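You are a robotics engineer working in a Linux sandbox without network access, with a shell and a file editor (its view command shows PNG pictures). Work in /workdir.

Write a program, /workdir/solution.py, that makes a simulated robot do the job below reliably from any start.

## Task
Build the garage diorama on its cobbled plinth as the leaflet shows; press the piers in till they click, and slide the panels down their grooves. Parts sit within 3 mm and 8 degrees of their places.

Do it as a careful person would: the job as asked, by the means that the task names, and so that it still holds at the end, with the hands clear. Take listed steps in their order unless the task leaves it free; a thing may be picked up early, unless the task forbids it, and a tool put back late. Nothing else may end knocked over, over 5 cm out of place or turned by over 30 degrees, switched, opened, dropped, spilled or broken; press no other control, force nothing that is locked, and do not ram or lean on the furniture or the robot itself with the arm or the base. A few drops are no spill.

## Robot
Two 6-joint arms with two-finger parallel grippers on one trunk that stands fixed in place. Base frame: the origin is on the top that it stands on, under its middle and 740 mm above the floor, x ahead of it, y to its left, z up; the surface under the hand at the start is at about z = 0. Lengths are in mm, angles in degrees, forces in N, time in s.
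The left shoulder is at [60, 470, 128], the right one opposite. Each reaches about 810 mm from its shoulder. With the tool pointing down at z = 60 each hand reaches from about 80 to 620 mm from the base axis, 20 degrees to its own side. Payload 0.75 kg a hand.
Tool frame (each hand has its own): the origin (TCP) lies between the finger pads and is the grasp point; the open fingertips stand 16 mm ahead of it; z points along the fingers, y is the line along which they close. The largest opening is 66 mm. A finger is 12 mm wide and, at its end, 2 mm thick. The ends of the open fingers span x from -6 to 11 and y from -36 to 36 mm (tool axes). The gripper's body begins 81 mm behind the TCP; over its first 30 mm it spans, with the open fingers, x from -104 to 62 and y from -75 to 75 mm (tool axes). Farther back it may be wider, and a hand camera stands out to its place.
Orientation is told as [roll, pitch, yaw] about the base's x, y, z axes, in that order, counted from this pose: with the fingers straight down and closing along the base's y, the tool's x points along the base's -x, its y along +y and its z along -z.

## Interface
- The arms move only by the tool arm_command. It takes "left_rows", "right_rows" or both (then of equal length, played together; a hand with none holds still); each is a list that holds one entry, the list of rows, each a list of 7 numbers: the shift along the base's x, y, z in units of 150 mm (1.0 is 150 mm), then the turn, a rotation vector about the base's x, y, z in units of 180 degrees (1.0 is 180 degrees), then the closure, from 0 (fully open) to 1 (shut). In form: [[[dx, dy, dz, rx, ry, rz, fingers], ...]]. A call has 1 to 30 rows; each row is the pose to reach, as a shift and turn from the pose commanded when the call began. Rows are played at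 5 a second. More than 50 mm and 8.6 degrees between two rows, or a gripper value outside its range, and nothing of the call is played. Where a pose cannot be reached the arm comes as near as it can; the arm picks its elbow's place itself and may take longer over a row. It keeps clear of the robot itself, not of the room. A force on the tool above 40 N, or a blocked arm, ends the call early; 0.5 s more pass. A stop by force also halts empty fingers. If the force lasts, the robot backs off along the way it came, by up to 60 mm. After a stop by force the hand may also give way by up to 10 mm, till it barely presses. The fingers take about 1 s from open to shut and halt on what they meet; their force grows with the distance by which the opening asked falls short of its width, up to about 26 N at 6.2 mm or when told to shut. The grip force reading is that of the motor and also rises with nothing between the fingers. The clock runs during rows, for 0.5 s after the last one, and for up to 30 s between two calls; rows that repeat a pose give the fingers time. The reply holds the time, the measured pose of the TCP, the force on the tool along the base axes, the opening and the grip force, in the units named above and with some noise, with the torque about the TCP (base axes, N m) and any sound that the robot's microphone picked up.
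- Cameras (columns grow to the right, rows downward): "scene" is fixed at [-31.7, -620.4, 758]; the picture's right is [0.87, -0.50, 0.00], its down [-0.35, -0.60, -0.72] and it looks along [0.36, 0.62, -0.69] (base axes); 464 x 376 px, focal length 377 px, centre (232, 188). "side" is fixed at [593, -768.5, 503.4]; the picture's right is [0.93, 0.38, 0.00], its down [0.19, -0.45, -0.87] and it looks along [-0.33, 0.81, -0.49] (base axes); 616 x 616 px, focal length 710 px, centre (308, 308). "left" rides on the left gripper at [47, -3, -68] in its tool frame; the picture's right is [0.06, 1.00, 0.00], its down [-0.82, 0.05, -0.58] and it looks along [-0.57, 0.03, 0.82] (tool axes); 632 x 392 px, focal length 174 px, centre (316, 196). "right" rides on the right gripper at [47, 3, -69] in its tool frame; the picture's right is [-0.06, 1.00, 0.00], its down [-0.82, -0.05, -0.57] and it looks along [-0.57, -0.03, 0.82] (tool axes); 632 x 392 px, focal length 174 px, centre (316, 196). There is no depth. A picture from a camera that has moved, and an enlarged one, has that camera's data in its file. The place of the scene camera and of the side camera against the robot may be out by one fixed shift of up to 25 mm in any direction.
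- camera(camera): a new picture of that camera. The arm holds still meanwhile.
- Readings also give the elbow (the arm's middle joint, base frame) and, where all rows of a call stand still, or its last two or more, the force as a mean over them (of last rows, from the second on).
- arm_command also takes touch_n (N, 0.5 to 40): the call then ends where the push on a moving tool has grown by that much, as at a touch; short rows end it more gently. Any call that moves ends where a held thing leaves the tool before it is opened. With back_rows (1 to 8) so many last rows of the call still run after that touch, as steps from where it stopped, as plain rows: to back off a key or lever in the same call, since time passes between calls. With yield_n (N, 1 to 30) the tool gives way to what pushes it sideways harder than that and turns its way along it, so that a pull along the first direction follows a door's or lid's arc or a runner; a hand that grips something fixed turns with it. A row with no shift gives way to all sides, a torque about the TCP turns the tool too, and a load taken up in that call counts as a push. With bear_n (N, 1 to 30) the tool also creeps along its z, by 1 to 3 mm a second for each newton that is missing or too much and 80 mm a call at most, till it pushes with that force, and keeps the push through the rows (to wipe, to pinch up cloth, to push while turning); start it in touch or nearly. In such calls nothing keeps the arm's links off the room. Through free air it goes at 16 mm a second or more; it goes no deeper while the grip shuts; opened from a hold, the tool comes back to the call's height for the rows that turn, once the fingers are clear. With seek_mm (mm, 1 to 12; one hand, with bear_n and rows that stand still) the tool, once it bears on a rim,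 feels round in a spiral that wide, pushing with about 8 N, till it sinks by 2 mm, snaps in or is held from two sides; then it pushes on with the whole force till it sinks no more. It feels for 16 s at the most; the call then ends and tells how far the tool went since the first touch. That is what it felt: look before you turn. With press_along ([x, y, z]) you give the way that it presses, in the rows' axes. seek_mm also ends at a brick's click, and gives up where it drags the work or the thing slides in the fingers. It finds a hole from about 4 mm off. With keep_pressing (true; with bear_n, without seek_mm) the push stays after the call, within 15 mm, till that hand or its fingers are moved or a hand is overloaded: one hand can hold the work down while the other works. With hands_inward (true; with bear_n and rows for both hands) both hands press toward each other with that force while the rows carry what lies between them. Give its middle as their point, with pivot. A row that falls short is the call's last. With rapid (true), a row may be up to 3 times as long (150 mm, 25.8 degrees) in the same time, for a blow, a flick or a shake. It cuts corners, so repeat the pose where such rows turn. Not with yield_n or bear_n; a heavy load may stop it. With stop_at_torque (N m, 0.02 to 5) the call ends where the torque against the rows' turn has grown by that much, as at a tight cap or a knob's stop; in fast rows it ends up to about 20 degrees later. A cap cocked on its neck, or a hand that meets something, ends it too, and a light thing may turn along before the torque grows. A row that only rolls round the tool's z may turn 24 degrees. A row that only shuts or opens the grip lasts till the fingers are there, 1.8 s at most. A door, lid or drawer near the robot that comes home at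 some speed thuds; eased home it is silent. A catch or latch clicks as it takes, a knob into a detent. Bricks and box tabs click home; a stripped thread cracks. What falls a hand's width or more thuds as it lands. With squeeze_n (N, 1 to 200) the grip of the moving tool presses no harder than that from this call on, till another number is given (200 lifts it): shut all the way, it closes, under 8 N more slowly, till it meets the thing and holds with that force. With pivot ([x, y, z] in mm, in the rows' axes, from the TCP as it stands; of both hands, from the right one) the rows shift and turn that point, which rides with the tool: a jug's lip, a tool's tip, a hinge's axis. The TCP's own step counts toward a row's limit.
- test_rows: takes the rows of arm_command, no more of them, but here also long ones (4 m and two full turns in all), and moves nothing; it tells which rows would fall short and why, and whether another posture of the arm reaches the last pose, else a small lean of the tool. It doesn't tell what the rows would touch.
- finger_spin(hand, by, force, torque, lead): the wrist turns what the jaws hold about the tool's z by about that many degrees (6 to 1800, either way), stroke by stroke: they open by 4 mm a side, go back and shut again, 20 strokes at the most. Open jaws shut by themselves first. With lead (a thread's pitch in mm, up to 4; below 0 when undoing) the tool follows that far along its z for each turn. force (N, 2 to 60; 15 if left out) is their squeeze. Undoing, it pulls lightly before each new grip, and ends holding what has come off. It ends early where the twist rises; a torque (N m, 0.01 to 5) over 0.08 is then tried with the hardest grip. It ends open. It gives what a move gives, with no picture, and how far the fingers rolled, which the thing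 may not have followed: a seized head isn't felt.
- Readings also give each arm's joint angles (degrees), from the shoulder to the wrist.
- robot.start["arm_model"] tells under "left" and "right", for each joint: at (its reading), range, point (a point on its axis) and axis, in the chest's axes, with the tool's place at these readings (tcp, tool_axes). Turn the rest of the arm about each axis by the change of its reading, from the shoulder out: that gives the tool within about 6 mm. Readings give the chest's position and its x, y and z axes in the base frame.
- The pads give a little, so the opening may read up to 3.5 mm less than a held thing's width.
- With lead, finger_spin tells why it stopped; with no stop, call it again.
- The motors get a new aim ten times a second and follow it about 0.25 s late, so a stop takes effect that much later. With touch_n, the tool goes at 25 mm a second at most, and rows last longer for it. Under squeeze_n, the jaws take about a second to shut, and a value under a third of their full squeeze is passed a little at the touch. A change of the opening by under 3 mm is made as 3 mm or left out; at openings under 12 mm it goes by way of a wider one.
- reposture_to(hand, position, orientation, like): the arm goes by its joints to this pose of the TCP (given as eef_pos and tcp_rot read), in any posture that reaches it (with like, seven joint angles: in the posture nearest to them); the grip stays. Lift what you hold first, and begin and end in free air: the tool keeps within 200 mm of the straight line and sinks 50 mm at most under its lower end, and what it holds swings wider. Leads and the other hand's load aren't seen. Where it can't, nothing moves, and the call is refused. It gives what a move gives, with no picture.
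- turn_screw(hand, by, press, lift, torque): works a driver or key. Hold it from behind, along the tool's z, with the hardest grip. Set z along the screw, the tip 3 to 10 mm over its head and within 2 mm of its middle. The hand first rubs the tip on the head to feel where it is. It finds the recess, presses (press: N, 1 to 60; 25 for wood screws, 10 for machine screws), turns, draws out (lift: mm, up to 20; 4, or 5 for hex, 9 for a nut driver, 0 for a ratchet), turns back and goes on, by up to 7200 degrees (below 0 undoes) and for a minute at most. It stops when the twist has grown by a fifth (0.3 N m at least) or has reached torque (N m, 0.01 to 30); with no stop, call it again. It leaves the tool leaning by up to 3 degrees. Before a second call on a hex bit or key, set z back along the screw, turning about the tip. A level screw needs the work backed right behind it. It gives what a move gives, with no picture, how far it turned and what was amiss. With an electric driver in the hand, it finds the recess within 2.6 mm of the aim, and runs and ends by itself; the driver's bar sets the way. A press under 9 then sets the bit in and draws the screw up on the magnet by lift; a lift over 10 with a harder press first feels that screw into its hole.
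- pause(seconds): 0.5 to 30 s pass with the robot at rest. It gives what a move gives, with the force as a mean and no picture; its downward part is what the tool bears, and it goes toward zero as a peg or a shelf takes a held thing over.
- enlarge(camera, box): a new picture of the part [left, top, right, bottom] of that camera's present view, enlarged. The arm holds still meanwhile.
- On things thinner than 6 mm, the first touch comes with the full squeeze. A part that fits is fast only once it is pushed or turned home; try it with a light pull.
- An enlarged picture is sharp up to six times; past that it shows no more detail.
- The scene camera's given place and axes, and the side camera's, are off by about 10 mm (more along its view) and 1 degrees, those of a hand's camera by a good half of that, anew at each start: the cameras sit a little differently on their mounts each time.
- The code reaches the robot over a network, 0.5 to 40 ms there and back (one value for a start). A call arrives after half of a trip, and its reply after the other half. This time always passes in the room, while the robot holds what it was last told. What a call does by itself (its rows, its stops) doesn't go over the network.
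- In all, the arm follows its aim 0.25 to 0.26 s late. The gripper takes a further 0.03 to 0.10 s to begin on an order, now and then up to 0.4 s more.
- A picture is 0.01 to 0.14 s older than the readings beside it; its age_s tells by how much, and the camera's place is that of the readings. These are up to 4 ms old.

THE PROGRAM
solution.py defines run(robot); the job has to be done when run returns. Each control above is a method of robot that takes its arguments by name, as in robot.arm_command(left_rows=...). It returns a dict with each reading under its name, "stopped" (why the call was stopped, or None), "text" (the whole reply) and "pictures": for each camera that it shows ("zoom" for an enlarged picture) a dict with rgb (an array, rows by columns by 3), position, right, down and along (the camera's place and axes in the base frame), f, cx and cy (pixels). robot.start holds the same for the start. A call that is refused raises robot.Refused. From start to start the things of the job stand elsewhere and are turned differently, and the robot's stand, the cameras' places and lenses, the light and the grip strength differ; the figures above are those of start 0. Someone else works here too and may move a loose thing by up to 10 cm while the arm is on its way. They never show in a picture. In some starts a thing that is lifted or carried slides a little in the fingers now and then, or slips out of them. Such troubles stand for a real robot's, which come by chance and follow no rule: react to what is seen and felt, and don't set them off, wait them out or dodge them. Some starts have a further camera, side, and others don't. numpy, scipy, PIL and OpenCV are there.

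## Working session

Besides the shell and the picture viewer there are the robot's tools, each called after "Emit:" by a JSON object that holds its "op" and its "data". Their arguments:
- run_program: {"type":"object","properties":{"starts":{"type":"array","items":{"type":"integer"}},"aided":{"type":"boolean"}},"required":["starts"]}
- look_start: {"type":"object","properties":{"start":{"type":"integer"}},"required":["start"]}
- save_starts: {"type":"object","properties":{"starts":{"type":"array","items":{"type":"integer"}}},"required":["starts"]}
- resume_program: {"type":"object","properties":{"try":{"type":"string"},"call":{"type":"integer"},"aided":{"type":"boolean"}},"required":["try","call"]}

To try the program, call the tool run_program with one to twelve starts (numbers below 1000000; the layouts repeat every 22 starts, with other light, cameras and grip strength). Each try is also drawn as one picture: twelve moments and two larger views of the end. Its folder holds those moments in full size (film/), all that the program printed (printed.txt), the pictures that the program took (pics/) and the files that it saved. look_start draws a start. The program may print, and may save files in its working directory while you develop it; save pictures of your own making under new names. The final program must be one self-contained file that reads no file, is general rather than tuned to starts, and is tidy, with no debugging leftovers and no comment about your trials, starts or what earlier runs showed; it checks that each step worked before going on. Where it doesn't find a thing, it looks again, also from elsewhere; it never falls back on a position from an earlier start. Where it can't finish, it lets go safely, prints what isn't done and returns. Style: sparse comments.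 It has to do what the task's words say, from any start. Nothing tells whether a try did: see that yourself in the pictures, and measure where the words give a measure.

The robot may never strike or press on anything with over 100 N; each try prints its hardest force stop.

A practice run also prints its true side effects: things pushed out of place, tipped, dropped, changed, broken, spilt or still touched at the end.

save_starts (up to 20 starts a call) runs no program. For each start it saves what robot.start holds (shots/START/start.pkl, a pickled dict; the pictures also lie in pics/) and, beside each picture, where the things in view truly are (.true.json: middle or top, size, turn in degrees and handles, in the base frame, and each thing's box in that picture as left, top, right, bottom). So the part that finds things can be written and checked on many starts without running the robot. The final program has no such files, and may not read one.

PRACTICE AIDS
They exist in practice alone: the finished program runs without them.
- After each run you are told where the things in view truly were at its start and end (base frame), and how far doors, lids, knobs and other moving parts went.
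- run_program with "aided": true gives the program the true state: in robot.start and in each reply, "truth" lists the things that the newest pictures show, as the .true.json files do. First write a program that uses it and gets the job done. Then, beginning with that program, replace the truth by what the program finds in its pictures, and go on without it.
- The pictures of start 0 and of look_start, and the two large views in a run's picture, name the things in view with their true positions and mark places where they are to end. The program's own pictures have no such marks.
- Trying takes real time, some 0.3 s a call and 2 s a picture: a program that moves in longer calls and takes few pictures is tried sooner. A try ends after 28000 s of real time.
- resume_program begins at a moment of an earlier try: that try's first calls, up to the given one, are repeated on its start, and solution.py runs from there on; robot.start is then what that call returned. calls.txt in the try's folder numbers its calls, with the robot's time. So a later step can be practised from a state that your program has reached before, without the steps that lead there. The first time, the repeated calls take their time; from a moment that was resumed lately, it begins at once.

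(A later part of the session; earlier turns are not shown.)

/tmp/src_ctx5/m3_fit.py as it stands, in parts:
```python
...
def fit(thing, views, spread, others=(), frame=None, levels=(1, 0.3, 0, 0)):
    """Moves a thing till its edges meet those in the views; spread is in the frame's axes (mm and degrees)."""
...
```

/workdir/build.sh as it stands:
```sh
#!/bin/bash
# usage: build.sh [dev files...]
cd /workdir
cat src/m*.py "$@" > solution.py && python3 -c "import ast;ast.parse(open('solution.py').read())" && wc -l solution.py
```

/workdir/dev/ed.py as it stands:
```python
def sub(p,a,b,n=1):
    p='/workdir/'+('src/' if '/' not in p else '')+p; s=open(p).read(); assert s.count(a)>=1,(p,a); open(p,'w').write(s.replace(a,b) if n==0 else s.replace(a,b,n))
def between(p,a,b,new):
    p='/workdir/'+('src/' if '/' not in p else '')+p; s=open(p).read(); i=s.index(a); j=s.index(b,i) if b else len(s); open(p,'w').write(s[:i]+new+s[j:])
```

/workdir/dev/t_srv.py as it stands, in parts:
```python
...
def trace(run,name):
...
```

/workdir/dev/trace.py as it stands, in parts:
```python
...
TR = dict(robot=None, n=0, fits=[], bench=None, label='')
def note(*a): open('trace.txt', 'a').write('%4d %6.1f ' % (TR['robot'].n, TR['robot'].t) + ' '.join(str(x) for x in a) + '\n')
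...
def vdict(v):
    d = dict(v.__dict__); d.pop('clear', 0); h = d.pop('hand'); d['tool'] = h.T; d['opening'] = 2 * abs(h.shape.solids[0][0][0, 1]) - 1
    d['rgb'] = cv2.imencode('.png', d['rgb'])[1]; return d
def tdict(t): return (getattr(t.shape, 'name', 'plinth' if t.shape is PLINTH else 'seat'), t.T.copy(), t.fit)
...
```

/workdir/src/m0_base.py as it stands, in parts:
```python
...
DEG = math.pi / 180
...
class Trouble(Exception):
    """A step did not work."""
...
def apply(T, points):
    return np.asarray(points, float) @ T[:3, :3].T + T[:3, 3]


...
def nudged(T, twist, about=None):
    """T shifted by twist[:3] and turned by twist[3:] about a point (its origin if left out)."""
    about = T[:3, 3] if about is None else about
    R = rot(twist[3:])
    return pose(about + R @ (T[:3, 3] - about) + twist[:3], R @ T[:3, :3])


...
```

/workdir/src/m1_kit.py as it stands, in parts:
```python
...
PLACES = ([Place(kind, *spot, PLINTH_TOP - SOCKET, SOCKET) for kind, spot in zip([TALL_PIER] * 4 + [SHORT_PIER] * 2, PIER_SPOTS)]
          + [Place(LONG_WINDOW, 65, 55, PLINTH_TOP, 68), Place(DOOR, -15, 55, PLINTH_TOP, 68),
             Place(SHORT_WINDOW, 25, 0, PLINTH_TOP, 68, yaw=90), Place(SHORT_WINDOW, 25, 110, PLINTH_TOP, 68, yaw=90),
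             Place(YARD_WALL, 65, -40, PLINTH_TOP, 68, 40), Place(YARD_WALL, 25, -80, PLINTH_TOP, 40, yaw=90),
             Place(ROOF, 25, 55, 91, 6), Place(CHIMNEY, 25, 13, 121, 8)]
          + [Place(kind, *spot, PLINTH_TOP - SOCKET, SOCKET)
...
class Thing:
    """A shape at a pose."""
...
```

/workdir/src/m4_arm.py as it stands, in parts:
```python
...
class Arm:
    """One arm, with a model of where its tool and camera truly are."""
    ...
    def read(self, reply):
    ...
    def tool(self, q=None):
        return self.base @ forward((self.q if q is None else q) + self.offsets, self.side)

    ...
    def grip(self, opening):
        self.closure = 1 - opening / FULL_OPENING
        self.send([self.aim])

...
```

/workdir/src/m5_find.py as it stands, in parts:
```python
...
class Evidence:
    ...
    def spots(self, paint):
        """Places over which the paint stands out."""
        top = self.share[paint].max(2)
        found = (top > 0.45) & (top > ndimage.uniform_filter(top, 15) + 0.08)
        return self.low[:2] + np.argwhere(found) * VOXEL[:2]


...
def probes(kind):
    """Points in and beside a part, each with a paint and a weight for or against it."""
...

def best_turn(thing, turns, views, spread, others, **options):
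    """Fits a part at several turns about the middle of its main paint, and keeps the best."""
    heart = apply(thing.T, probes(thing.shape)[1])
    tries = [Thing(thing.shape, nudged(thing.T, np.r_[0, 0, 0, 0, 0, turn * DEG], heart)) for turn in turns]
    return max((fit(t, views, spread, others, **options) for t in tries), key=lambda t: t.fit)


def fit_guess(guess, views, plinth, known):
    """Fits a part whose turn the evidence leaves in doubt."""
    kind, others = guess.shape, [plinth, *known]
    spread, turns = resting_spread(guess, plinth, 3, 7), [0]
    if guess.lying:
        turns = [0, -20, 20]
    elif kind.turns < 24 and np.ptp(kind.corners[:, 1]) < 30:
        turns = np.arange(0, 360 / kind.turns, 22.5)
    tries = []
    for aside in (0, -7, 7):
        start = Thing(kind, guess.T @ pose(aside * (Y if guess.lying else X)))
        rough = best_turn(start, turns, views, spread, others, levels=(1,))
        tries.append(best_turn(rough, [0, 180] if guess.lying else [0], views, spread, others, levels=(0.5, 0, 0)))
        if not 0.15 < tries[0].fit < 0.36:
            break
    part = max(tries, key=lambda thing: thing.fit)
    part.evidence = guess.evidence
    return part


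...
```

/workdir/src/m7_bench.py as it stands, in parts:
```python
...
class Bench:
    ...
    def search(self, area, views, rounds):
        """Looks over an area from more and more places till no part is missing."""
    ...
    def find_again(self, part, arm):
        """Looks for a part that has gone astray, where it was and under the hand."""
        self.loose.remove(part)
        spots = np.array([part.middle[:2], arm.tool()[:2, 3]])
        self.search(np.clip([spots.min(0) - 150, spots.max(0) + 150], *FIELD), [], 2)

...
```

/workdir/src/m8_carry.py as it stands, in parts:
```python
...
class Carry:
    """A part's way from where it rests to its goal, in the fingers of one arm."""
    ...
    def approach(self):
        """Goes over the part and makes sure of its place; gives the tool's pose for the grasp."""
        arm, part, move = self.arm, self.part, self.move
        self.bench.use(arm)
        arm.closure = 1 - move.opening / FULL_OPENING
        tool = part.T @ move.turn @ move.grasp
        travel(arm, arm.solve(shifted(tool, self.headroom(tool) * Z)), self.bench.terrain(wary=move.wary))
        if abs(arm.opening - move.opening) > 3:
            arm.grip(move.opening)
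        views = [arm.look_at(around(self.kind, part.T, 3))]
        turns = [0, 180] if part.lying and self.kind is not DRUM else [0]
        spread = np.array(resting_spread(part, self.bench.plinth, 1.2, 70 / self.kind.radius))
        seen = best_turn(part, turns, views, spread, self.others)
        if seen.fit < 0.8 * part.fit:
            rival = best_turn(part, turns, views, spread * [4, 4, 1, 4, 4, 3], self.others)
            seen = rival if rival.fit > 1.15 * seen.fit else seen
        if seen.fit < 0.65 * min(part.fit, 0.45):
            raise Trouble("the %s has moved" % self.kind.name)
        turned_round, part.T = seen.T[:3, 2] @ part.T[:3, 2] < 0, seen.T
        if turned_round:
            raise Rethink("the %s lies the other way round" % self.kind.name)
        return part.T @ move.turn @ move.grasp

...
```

View /workdir/runs/029_start151/film.png

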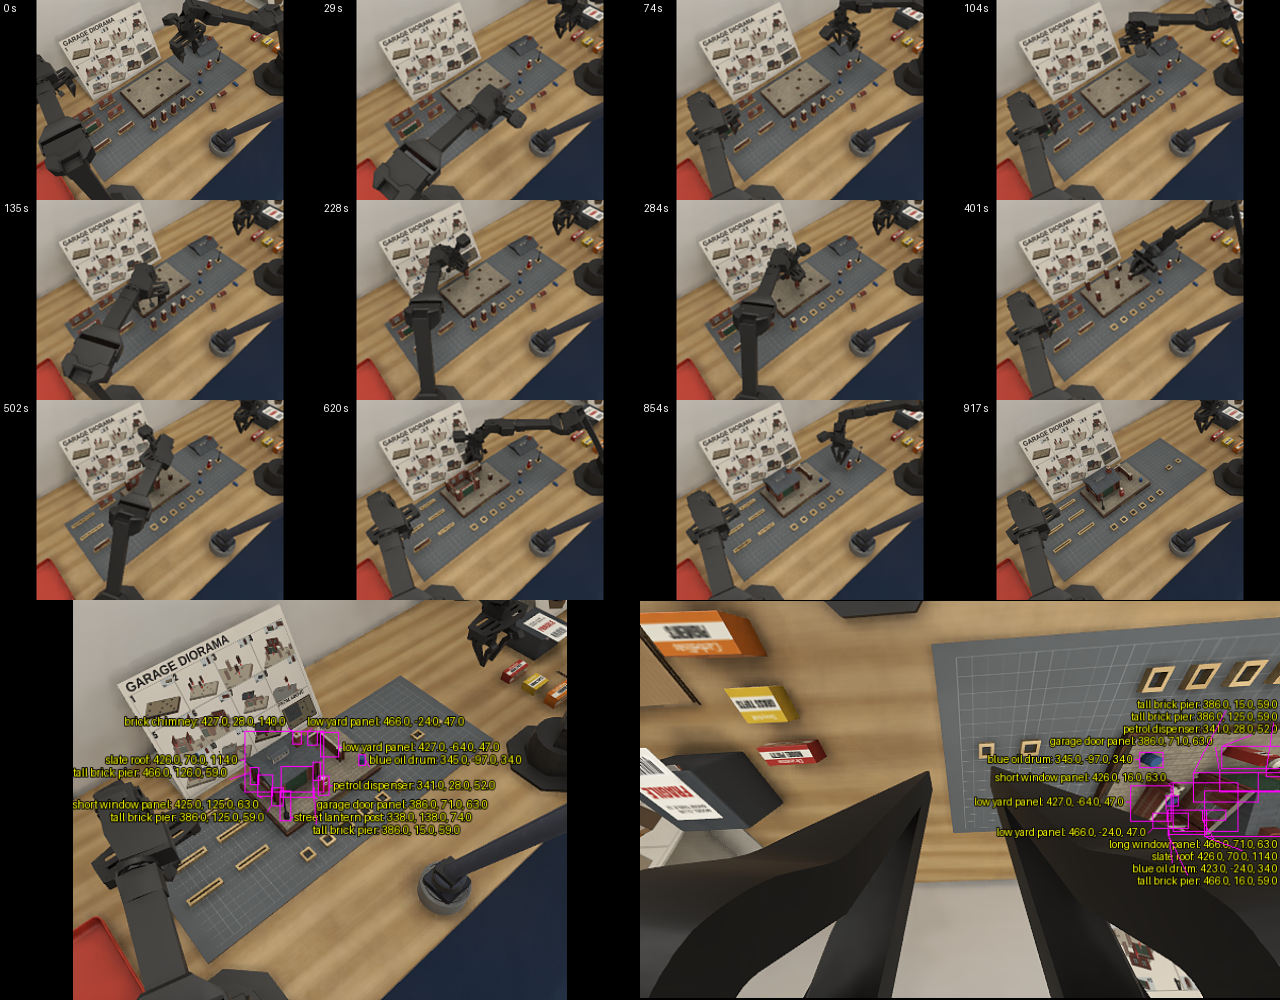

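```bash
cd /workdir && for r in 029_start136 029_start137; do grep -v "settle" runs/$r/trace.txt | sed -n '/==== step 17/,$p' | cut -c1-150 | head -24; done; grep -c "other way round" runs/02[689]*/trace.txt; python3 - <<'EOF'
import re,glob
R=[]
for f in sorted(glob.glob('/workdir/runs/02[689]*/trace.txt')):
    L=open(f).read().split('\n'); kind=None
    for a,b in zip(L,L[1:]):
        m=re.search(r'MOVE (.*?) (left|right)',a)
        if m: kind=m.group(1)
        x,y=(re.search(r'approach ([\d.]+)',l) for l in (a,b))
        if x and y and kind!='drum' and float(x.group(1))>0.2: R.append('%s %s/%s'%(kind[:5],x.group(1),y.group(1)))
print(R)
EOF
```

```text
 733  969.4 ==== step 17 lantern
 733  969.4 MOVE lantern right cost 2.0 [ -30. -360.   58.] lean 43 az -82 -> [-17. 123.  21.] lean 42 az 45 goal 
 735  974.4    fit#174 approach 0.47 [ 0.01  1.02  0.04  0.42  0.13 -0.  ]
 740  979.5    SLIP [ 0.1  -0.71  1.71] down [0.67 0.74] m 0.55
 740  979.5    fit#175 measure 0.47 [-1.13  0.72  0.46 -0.1  -0.53  0.54]
 740  979.5    took w 3.2 [-0.72  0.72 -2.2  -0.11  1.34  0.54]
 742  986.5    low match 0.15
 742  986.5    fit#176 measure 0.50 [-1.15  0.67  0.86 -0.08 -0.83  0.46]
 744  986.5    fit#177 track 0.75 [ 0.14 -0.31  0.06  0.01 -0.02  0.05]
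 749  991.8    touch False aim [0. 0. 0.] off [ 0.82 -0.71  0.84 -0.31  0.06  0.1 ] Fz 8 calls 4
 751  992.7    fit#178 measure 0.51 [-1.17  0.66  0.95 -0.08 -0.91  0.44]
 756  997.5    touch False aim [-0.34  0.13 -0.28] off [ 0.29 -1.29  0.82 -0.32  0.31 -0.18] Fz 7 calls 5
 758  998.5    fit#179 measure 0.47 [-1.09  0.58  0.65 -0.06 -0.67  0.36]
 762 1001.3    SLIP [ 0.8   0.41 -6.85] down [0.69 0.73] m 0.52
 762 1001.3    touch True aim [-0.58  0.34  0.05] off [-0.   -4.77 -3.82 -6.6  -0.17 -0.76] Fz 3 calls 4
 764 1003.7    slide True [ 0.02 -3.05  0.51 -0.45 -0.14 -0.2 ] F [-0.5 -1.5  5. ] unlatched 0
 769 1008.5    fit#180 track 0.73 [ 0.06  0.05  0.12 -0.01 -0.01 -0.03]
 769 1008.5    fit#181 confirm 0.59 [-1.06 -0.92  0.03 -0.77  0.95 -0.  ]
 769 1008.5    fit#182 confirm 0.52 [-1.47 -1.22 -1.38  0.14 -0.13  0.09]
 769 1008.5    fit#183 confirm 0.27 [-0.61 -0.56  0.19 -0.59  0.61 -0.01]
 629  823.1 ==== step 17 lantern
 629  823.1 MOVE lantern right cost 1.9 [ -30. -360.   58.] lean 42 az -81 -> [-17. 123.  21.] lean 43 az 45 goal 
 631  828.1    fit#154 approach 0.32 [-0.26  0.35  0.14  0.42  0.12  0.01]
 631  828.1    fit#155 approach 0.38 [-0.52  1.37 -0.02  1.52  0.39  0.09]
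 636  833.3    SLIP [ 0.09 -0.26  1.27] down [0.65 0.76] m 0.76
 636  833.3    fit#156 measure 0.27 [-0.67  0.41 -0.31 -0.02 -0.27  0.12]
 636  833.3    took w 3.3 [-0.51  0.41 -1.69 -0.02  0.94  0.12]
 638  840.1    fit#157 measure 0.29 [-0.71  0.57 -0.47 -0.1  -0.5   0.51]
 640  840.1    fit#158 track 0.66 [ 0.12 -0.13  0.12  0.   -0.01  0.04]
 647  847.2    touch False aim [0. 0. 0.] off [-0.01 -2.09  0.55 -0.34  0.09  0.12] Fz 6 calls 6
 649  848.2    fit#159 measure 0.29 [-0.76  0.61 -0.41 -0.11 -0.6   0.58]
 654  853.0    touch False aim [-0.16  0.13  0.2 ] off [-0.04 -2.23  0.33 -0.44  0.02 -0.12] Fz 7 calls 5
 656  853.9    fit#160 measure 0.28 [-0.75  0.6  -0.45 -0.11 -0.51  0.58]
 660  857.9    touch False aim [-0.16  0.26  0.14] off [-0.02 -2.11  0.27 -0.17  0.21  1.02] Fz 7 calls 4
 662  858.9    fit#161 measure 0.40 [-3.24  0.62  1.18 -0.11 -1.47  0.55]
 666  861.8    touch True aim [-0.16  0.64  0.01] off [-0.01  0.25 -3.99  0.07 -0.14  0.67] Fz 3 calls 4
 667  863.0    slide True [ 0.08  0.1   0.92 -0.12 -0.31  0.42] F [0.7 0.6 3.2] unlatched 0
 672  868.3    fit#162 track 0.65 [-0.19  0.11 -0.09 -0.02 -0.    0.04]
 672  868.3    fit#163 confirm 0.56 [-1.17 -0.85 -0.14 -1.01  0.96 -0.06]
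 672  868.3    fit#164 confirm 0.49 [-2.1  -1.93 -1.59 -0.09  0.   -0.05]
 672  868.3    fit#165 confirm 0.24 [-0.59 -0.39 -0.08 -0.32  0.17  0.02]
runs/026_start111/trace.txt:0
runs/026_start113/trace.txt:0
runs/026_start117/trace.txt:0
runs/026_start118/trace.txt:0
runs/028_start133/trace.txt:0
runs/028_start134/trace.txt:0
runs/028_start139/trace.txt:10
runs/029_start136/trace.txt:0
runs/029_start137/trace.txt:0
runs/029_start138/trace.txt:0
runs/029_start151/trace.txt:0
['short 0.66/0.52', 'short 0.60/0.46', 'short 0.67/0.53', 'chimn 0.58/0.26', 'chimn 0.66/0.19', 'short 0.63/0.49', 'short 0.55/0.54', 'short 0.68/0.48', 'short 0.53/0.51', 'short 0.66/0.34', 'short 0.76/0.60', 'short 0.68/0.23', 'short 0.64/0.57', 'short 0.45/0.34', 'short 0.74/0.67', 'chimn 0.64/0.10', 'chimn 0.68/0.19', 'short 0.77/0.60', 'short 0.70/0.51', 'short 0.65/0.48', 'short 0.78/0.62', 'short 0.73/0.55', 'short 0.74/0.69', 'short 0.63/0.51', 'short 0.72/0.70', 'short 0.66/0.52', 'short 0.78/0.61', 'yard  0.31/0.34', 'short 0.68/0.54', 'short 0.68/0.54', 'yard  0.30/0.28', 'lante 0.32/0.38', 'short 0.73/0.40', 'short 0.58/0.42', 'lante 0.45/0.41', 'short 0.61/0.47', 'short 0.70/0.65', 'short 0.70/0.56', 'yard  0.31/0.35', 'lante 0.43/0.39']
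```

```bash
cd /workdir && cat > /tmp/e3.py <<'EOF'
exec(open('/workdir/dev/ed.py').read())
between('m5_find.py','def best_turn(','def fit_guess(','''def best_turn(thing, turns, views, spread, others, favour=1.0, **options):
    """Fits a part at several turns about the middle of its main paint; keeps the best, favouring the first."""
    heart = apply(thing.T, probes(thing.shape)[1])
    tries = [Thing(thing.shape, nudged(thing.T, np.r_[0, 0, 0, 0, 0, turn * DEG], heart)) for turn in turns]
    return max((fit(t, views, spread, others, **options) for t in tries), key=lambda t: t.fit * favour ** (t is tries[0]))


''')
sub('m8_carry.py','seen = best_turn(part, turns, views, spread, self.others)','seen = best_turn(part, turns, views, spread, self.others, 1.1)')
sub('m8_carry.py','spread * [4, 4, 1, 4, 4, 3], self.others)','spread * [4, 4, 1, 4, 4, 3], self.others, 1.1)')
sub('m7_bench.py','self.search(np.clip([spots.min(0) - 150, spots.max(0) + 150], *FIELD), [], 2)','self.search(np.clip([spots.min(0) - 150, spots.max(0) + 150], *FIELD + [[-60], [60]]), [], 2)')
EOF
python3 /tmp/e3.py && ./build.sh dev/trace.py && python3 -c "
import numpy as np
FIELD = np.array([[-380.0, -520.0], [260.0, 520.0]]); print(np.clip([[-500,-600],[0,0]], *FIELD + [[-60], [60]]))"
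```

```text
2020 solution.py
[[-440. -580.]
 [   0.    0.]]
```

Emit:
{"op": "run_program", "data": {"starts": [141,142,143,144,145]}}

```text
start 141: the program ran to its end; ended at 909 s after 693 calls; force stops 0; side effects: none; picture: runs/030_start141/film.png
truly, at the start (base frame, mm): long window panel middle [475.0, 370.0, 39.0], turned -90.0 degrees; garage door panel middle [400.0, 370.0, 39.0], turned -90.0 degrees; short window panel middle [475.0, 243.0, 39.0], turned -90.0 degrees; short window panel middle [400.0, 243.0, 39.0], turned -90.0 degrees; low yard panel middle [315.0, 370.0, 23.0], turned -90.0 degrees; low yard panel middle [315.0, 250.0, 23.0], turned -90.0 degrees; slate roof middle [458.0, -369.0, 28.0], turned -84.0 degrees; brick chimney middle [337.0, -376.0, 22.0], turned -32.0 degrees; petrol dispenser middle [325.0, -275.0, 36.0], turned -90.0 degrees; street lantern post middle [325.0, -345.0, 58.0], turned -90.0 degrees; blue oil drum middle [282.0, -231.0, 18.0], turned -64.0 degrees; blue oil drum middle [293.0, -285.0, 18.0], turned 99.0 degrees; tall brick pier middle [243.0, 155.0, 43.0], turned -90.0 degrees; tall brick pier middle [243.0, 99.0, 43.0], turned -90.0 degrees; tall brick pier middle [243.0, 43.0, 43.0], turned -90.0 degrees; tall brick pier middle [243.0, -13.0, 43.0], turned -90.0 degrees
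truly, at the end (base frame, mm): long window panel middle [465.0, 70.0, 63.0], turned 90.0 degrees; garage door panel middle [385.0, 71.0, 63.0], turned 90.0 degrees; short window panel middle [425.0, 125.0, 63.0], turned 0.0 degrees; short window panel middle [425.0, 15.0, 63.0], turned 0.0 degrees; low yard panel middle [425.0, -65.0, 47.0], turned 0.0 degrees; low yard panel middle [465.0, -25.0, 47.0], turned -90.0 degrees; slate roof middle [425.0, 70.0, 114.0], turned -90.0 degrees; brick chimney middle [425.0, 28.0, 140.0], turned -90.0 degrees; petrol dispenser middle [340.0, 27.0, 52.0], turned 90.0 degrees; street lantern post middle [338.0, 137.0, 74.0], turned 169.0 degrees; blue oil drum middle [422.0, -25.0, 34.0], turned 86.0 degrees; blue oil drum middle [344.0, -97.0, 34.0], turned -125.0 degrees; tall brick pier middle [385.0, 125.0, 59.0], turned 0.0 degrees; tall brick pier middle [465.0, 125.0, 59.0], turned 90.0 degrees; tall brick pier middle [465.0, 15.0, 59.0], turned 178.0 degrees; tall brick pier middle [385.0, 15.0, 59.0], turned -90.0 degrees
The diorama is built.
S 0:i 1:i 2:i 3:i 4:i 5:i 6:.i 7:i 8:ip 9:i 10:.*ii 11:.*i 12:~ip 13:ip 14:i 15:i 16:i 17:~i | calls 693 t 909.0 real 1277

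start 142: the program ran to its end; ended at 1001 s after 732 calls; force stops 0; side effects: none; picture: runs/030_start142/film.png
truly, at the start (base frame, mm): long window panel middle [475.0, 370.0, 39.0], turned -90.0 degrees; garage door panel middle [400.0, 370.0, 39.0], turned -90.0 degrees; short window panel middle [475.0, 243.0, 39.0], turned -90.0 degrees; short window panel middle [400.0, 243.0, 39.0], turned -90.0 degrees; low yard panel middle [315.0, 370.0, 23.0], turned -90.0 degrees; low yard panel middle [315.0, 250.0, 23.0], turned -90.0 degrees; slate roof middle [472.0, -283.0, 28.0], turned -17.0 degrees; brick chimney middle [368.0, -405.0, 22.0], turned -106.0 degrees; petrol dispenser middle [325.0, -275.0, 36.0], turned -90.0 degrees; street lantern post middle [325.0, -345.0, 58.0], turned -90.0 degrees; blue oil drum middle [132.0, -50.0, 13.0], turned -30.0 degrees; blue oil drum middle [79.0, -196.0, 13.0], turned 17.0 degrees; tall brick pier middle [243.0, 155.0, 43.0], turned -90.0 degrees; tall brick pier middle [243.0, 99.0, 43.0], turned -90.0 degrees; tall brick pier middle [243.0, 43.0, 43.0], turned -90.0 degrees; tall brick pier middle [243.0, -13.0, 43.0], turned -90.0 degrees
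truly, at the end (base frame, mm): long window panel middle [465.0, 70.0, 63.0], turned 90.0 degrees; garage door panel middle [385.0, 70.0, 63.0], turned 90.0 degrees; short window panel middle [424.0, 125.0, 63.0], turned -180.0 degrees; short window panel middle [425.0, 15.0, 63.0], turned 0.0 degrees; low yard panel middle [425.0, -64.0, 47.0], turned 0.0 degrees; low yard panel middle [465.0, -24.0, 47.0], turned 90.0 degrees; slate roof middle [425.0, 70.0, 114.0], turned -90.0 degrees; brick chimney middle [425.0, 28.0, 140.0], turned -90.0 degrees; petrol dispenser middle [340.0, 27.0, 52.0], turned 89.0 degrees; street lantern post middle [338.0, 138.0, 74.0], turned 169.0 degrees; blue oil drum middle [422.0, -25.0, 34.0], turned -180.0 degrees; blue oil drum middle [344.0, -96.0, 34.0], turned 138.0 degrees; tall brick pier middle [385.0, 125.0, 59.0], turned 0.0 degrees; tall brick pier middle [465.0, 125.0, 59.0], turned 90.0 degrees; tall brick pier middle [385.0, 15.0, 59.0], turned 0.0 degrees; tall brick pier middle [465.0, 15.0, 59.0], turned -180.0 degrees
The diorama is built.
S 0:i 1:i 2:i 3:i 4:i 5:i 6:ip 7:i 8:ipp 9:ipp 10:.*ii 11:.*i 12:i 13:~ippp 14:i 15:i 16:i 17:~.i | calls 732 t 1001.2 real 1363

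start 143: the program ran to its end; ended at 912 s after 686 calls; force stops 0; side effects: none; picture: runs/030_start143/film.png
truly, at the start (base frame, mm): long window panel middle [475.0, 370.0, 39.0], turned -90.0 degrees; garage door panel middle [400.0, 370.0, 39.0], turned -90.0 degrees; short window panel middle [475.0, 243.0, 39.0], turned -90.0 degrees; short window panel middle [400.0, 243.0, 39.0], turned -90.0 degrees; low yard panel middle [315.0, 370.0, 23.0], turned -90.0 degrees; low yard panel middle [315.0, 250.0, 23.0], turned -90.0 degrees; slate roof middle [514.0, -346.0, 28.0], turned -28.0 degrees; brick chimney middle [390.0, -311.0, 22.0], turned 37.0 degrees; petrol dispenser middle [325.0, -275.0, 36.0], turned -90.0 degrees; street lantern post middle [325.0, -345.0, 58.0], turned -90.0 degrees; blue oil drum middle [282.0, -253.0, 18.0], turned -117.0 degrees; blue oil drum middle [191.0, -3.0, 18.0], turned 62.0 degrees; tall brick pier middle [243.0, 155.0, 43.0], turned -90.0 degrees; tall brick pier middle [243.0, 99.0, 43.0], turned -90.0 degrees; tall brick pier middle [243.0, 43.0, 43.0], turned -90.0 degrees; tall brick pier middle [243.0, -13.0, 43.0], turned -90.0 degrees
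truly, at the end (base frame, mm): long window panel middle [466.0, 70.0, 63.0], turned 89.0 degrees; garage door panel middle [386.0, 70.0, 63.0], turned 90.0 degrees; short window panel middle [427.0, 125.0, 63.0], turned 0.0 degrees; short window panel middle [426.0, 15.0, 63.0], turned 0.0 degrees; low yard panel middle [426.0, -64.0, 47.0], turned 0.0 degrees; low yard panel middle [466.0, -25.0, 47.0], turned 90.0 degrees; slate roof middle [425.0, 70.0, 114.0], turned -90.0 degrees; brick chimney middle [425.0, 28.0, 140.0], turned 0.0 degrees; petrol dispenser middle [341.0, 27.0, 52.0], turned 90.0 degrees; street lantern post middle [340.0, 138.0, 74.0], turned 169.0 degrees; blue oil drum middle [344.0, -97.0, 34.0], turned 46.0 degrees; blue oil drum middle [423.0, -25.0, 34.0], turned 75.0 degrees; tall brick pier middle [386.0, 125.0, 59.0], turned -1.0 degrees; tall brick pier middle [466.0, 125.0, 59.0], turned 90.0 degrees; tall brick pier middle [386.0, 15.0, 59.0], turned -180.0 degrees; tall brick pier middle [466.0, 15.0, 59.0], turned 180.0 degrees
The diorama is built.
S 0:i 1:i 2:i 3:i 4:.*i 5:i 6:i 7:~i 8:i 9:ipp 10:.*ii 11:.*i 12:i 13:.i 14:i 15:i 16:i 17:i | calls 686 t 911.8 real 1257

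start 144: the program ran to its end; ended at 886 s after 690 calls; force stops 0; side effects: none; picture: runs/030_start144/film.png
truly, at the start (base frame, mm): long window panel middle [475.0, 370.0, 39.0], turned -90.0 degrees; garage door panel middle [400.0, 370.0, 39.0], turned -90.0 degrees; short window panel middle [475.0, 243.0, 39.0], turned -90.0 degrees; short window panel middle [400.0, 243.0, 39.0], turned -90.0 degrees; low yard panel middle [315.0, 370.0, 23.0], turned -90.0 degrees; low yard panel middle [315.0, 250.0, 23.0], turned -90.0 degrees; slate roof middle [526.0, -321.0, 28.0], turned 101.0 degrees; brick chimney middle [383.0, -302.0, 22.0], turned -165.0 degrees; petrol dispenser middle [325.0, -275.0, 36.0], turned -90.0 degrees; street lantern post middle [325.0, -345.0, 58.0], turned -90.0 degrees; blue oil drum middle [203.0, -95.0, 18.0], turned 158.0 degrees; blue oil drum middle [293.0, -167.0, 18.0], turned 46.0 degrees; tall brick pier middle [243.0, 155.0, 43.0], turned -90.0 degrees; tall brick pier middle [243.0, 99.0, 43.0], turned -90.0 degrees; tall brick pier middle [243.0, 43.0, 43.0], turned -90.0 degrees; tall brick pier middle [243.0, -13.0, 43.0], turned -90.0 degrees
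truly, at the end (base frame, mm): long window panel middle [465.0, 71.0, 63.0], turned 91.0 degrees; garage door panel middle [385.0, 70.0, 63.0], turned 90.0 degrees; short window panel middle [425.0, 126.0, 63.0], turned 0.0 degrees; short window panel middle [425.0, 16.0, 63.0], turned 0.0 degrees; low yard panel middle [426.0, -64.0, 47.0], turned 0.0 degrees; low yard panel middle [465.0, -24.0, 47.0], turned -90.0 degrees; slate roof middle [426.0, 71.0, 114.0], turned -90.0 degrees; brick chimney middle [426.0, 29.0, 140.0], turned -179.0 degrees; petrol dispenser middle [341.0, 28.0, 52.0], turned 90.0 degrees; street lantern post middle [338.0, 137.0, 74.0], turned 38.0 degrees; blue oil drum middle [345.0, -97.0, 34.0], turned 100.0 degrees; blue oil drum middle [423.0, -24.0, 34.0], turned -147.0 degrees; tall brick pier middle [385.0, 125.0, 59.0], turned 90.0 degrees; tall brick pier middle [465.0, 126.0, 59.0], turned 90.0 degrees; tall brick pier middle [385.0, 15.0, 59.0], turned 180.0 degrees; tall brick pier middle [465.0, 16.0, 59.0], turned 180.0 degrees
The diorama is built.
S 0:i 1:i 2:i 3:i 4:i 5:i 6:.i 7:~i 8:i 9:ipp 10:.*ii 11:.*.i 12:i 13:i 14:i 15:..i 16:i 17:~i | calls 690 t 885.8 real 1232

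start 145: the program ran to its end; ended at 883 s after 682 calls; force stops 0; side effects: none; picture: runs/030_start145/film.png
truly, at the start (base frame, mm): long window panel middle [475.0, 370.0, 39.0], turned -90.0 degrees; garage door panel middle [400.0, 370.0, 39.0], turned -90.0 degrees; short window panel middle [475.0, 243.0, 39.0], turned -90.0 degrees; short window panel middle [400.0, 243.0, 39.0], turned -90.0 degrees; low yard panel middle [315.0, 370.0, 23.0], turned -90.0 degrees; low yard panel middle [315.0, 250.0, 23.0], turned -90.0 degrees; slate roof middle [526.0, -318.0, 28.0], turned -168.0 degrees; brick chimney middle [412.0, -293.0, 22.0], turned 101.0 degrees; petrol dispenser middle [325.0, -275.0, 36.0], turned -90.0 degrees; street lantern post middle [325.0, -345.0, 58.0], turned -90.0 degrees; blue oil drum middle [226.0, -387.0, 18.0], turned -86.0 degrees; blue oil drum middle [219.0, -274.0, 18.0], turned 127.0 degrees; tall brick pier middle [243.0, 155.0, 43.0], turned -90.0 degrees; tall brick pier middle [243.0, 99.0, 43.0], turned -90.0 degrees; tall brick pier middle [243.0, 43.0, 43.0], turned -90.0 degrees; tall brick pier middle [243.0, -13.0, 43.0], turned -90.0 degrees
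truly, at the end (base frame, mm): long window panel middle [464.0, 73.0, 63.0], turned -89.0 degrees; garage door panel middle [385.0, 73.0, 63.0], turned 91.0 degrees; short window panel middle [424.0, 127.0, 63.0], turned 0.0 degrees; short window panel middle [425.0, 17.0, 63.0], turned 0.0 degrees; low yard panel middle [426.0, -62.0, 47.0], turned 1.0 degrees; low yard panel middle [466.0, -22.0, 47.0], turned -89.0 degrees; slate roof middle [425.0, 73.0, 114.0], turned -89.0 degrees; brick chimney middle [426.0, 31.0, 140.0], turned -89.0 degrees; petrol dispenser middle [340.0, 29.0, 52.0], turned 90.0 degrees; street lantern post middle [337.0, 139.0, 74.0], turned 176.0 degrees; blue oil drum middle [345.0, -95.0, 34.0], turned 74.0 degrees; blue oil drum middle [423.0, -22.0, 34.0], turned -80.0 degrees; tall brick pier middle [384.0, 127.0, 59.0], turned 90.0 degrees; tall brick pier middle [464.0, 128.0, 59.0], turned 91.0 degrees; tall brick pier middle [465.0, 18.0, 59.0], turned -179.0 degrees; tall brick pier middle [385.0, 17.0, 59.0], turned -180.0 degrees
Starting the step again, as the short pier has moved.
The diorama is built.
S 0:~i 1:i 2:~i 3:i 4:i 5:GSi 6:ipp 7:~i 8:i 9:ip 10:.*ii 11:.*i 12:ip 13:i 14:i 15:.~i 16:i 17:i | calls 682 t 882.5 real 1195
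```

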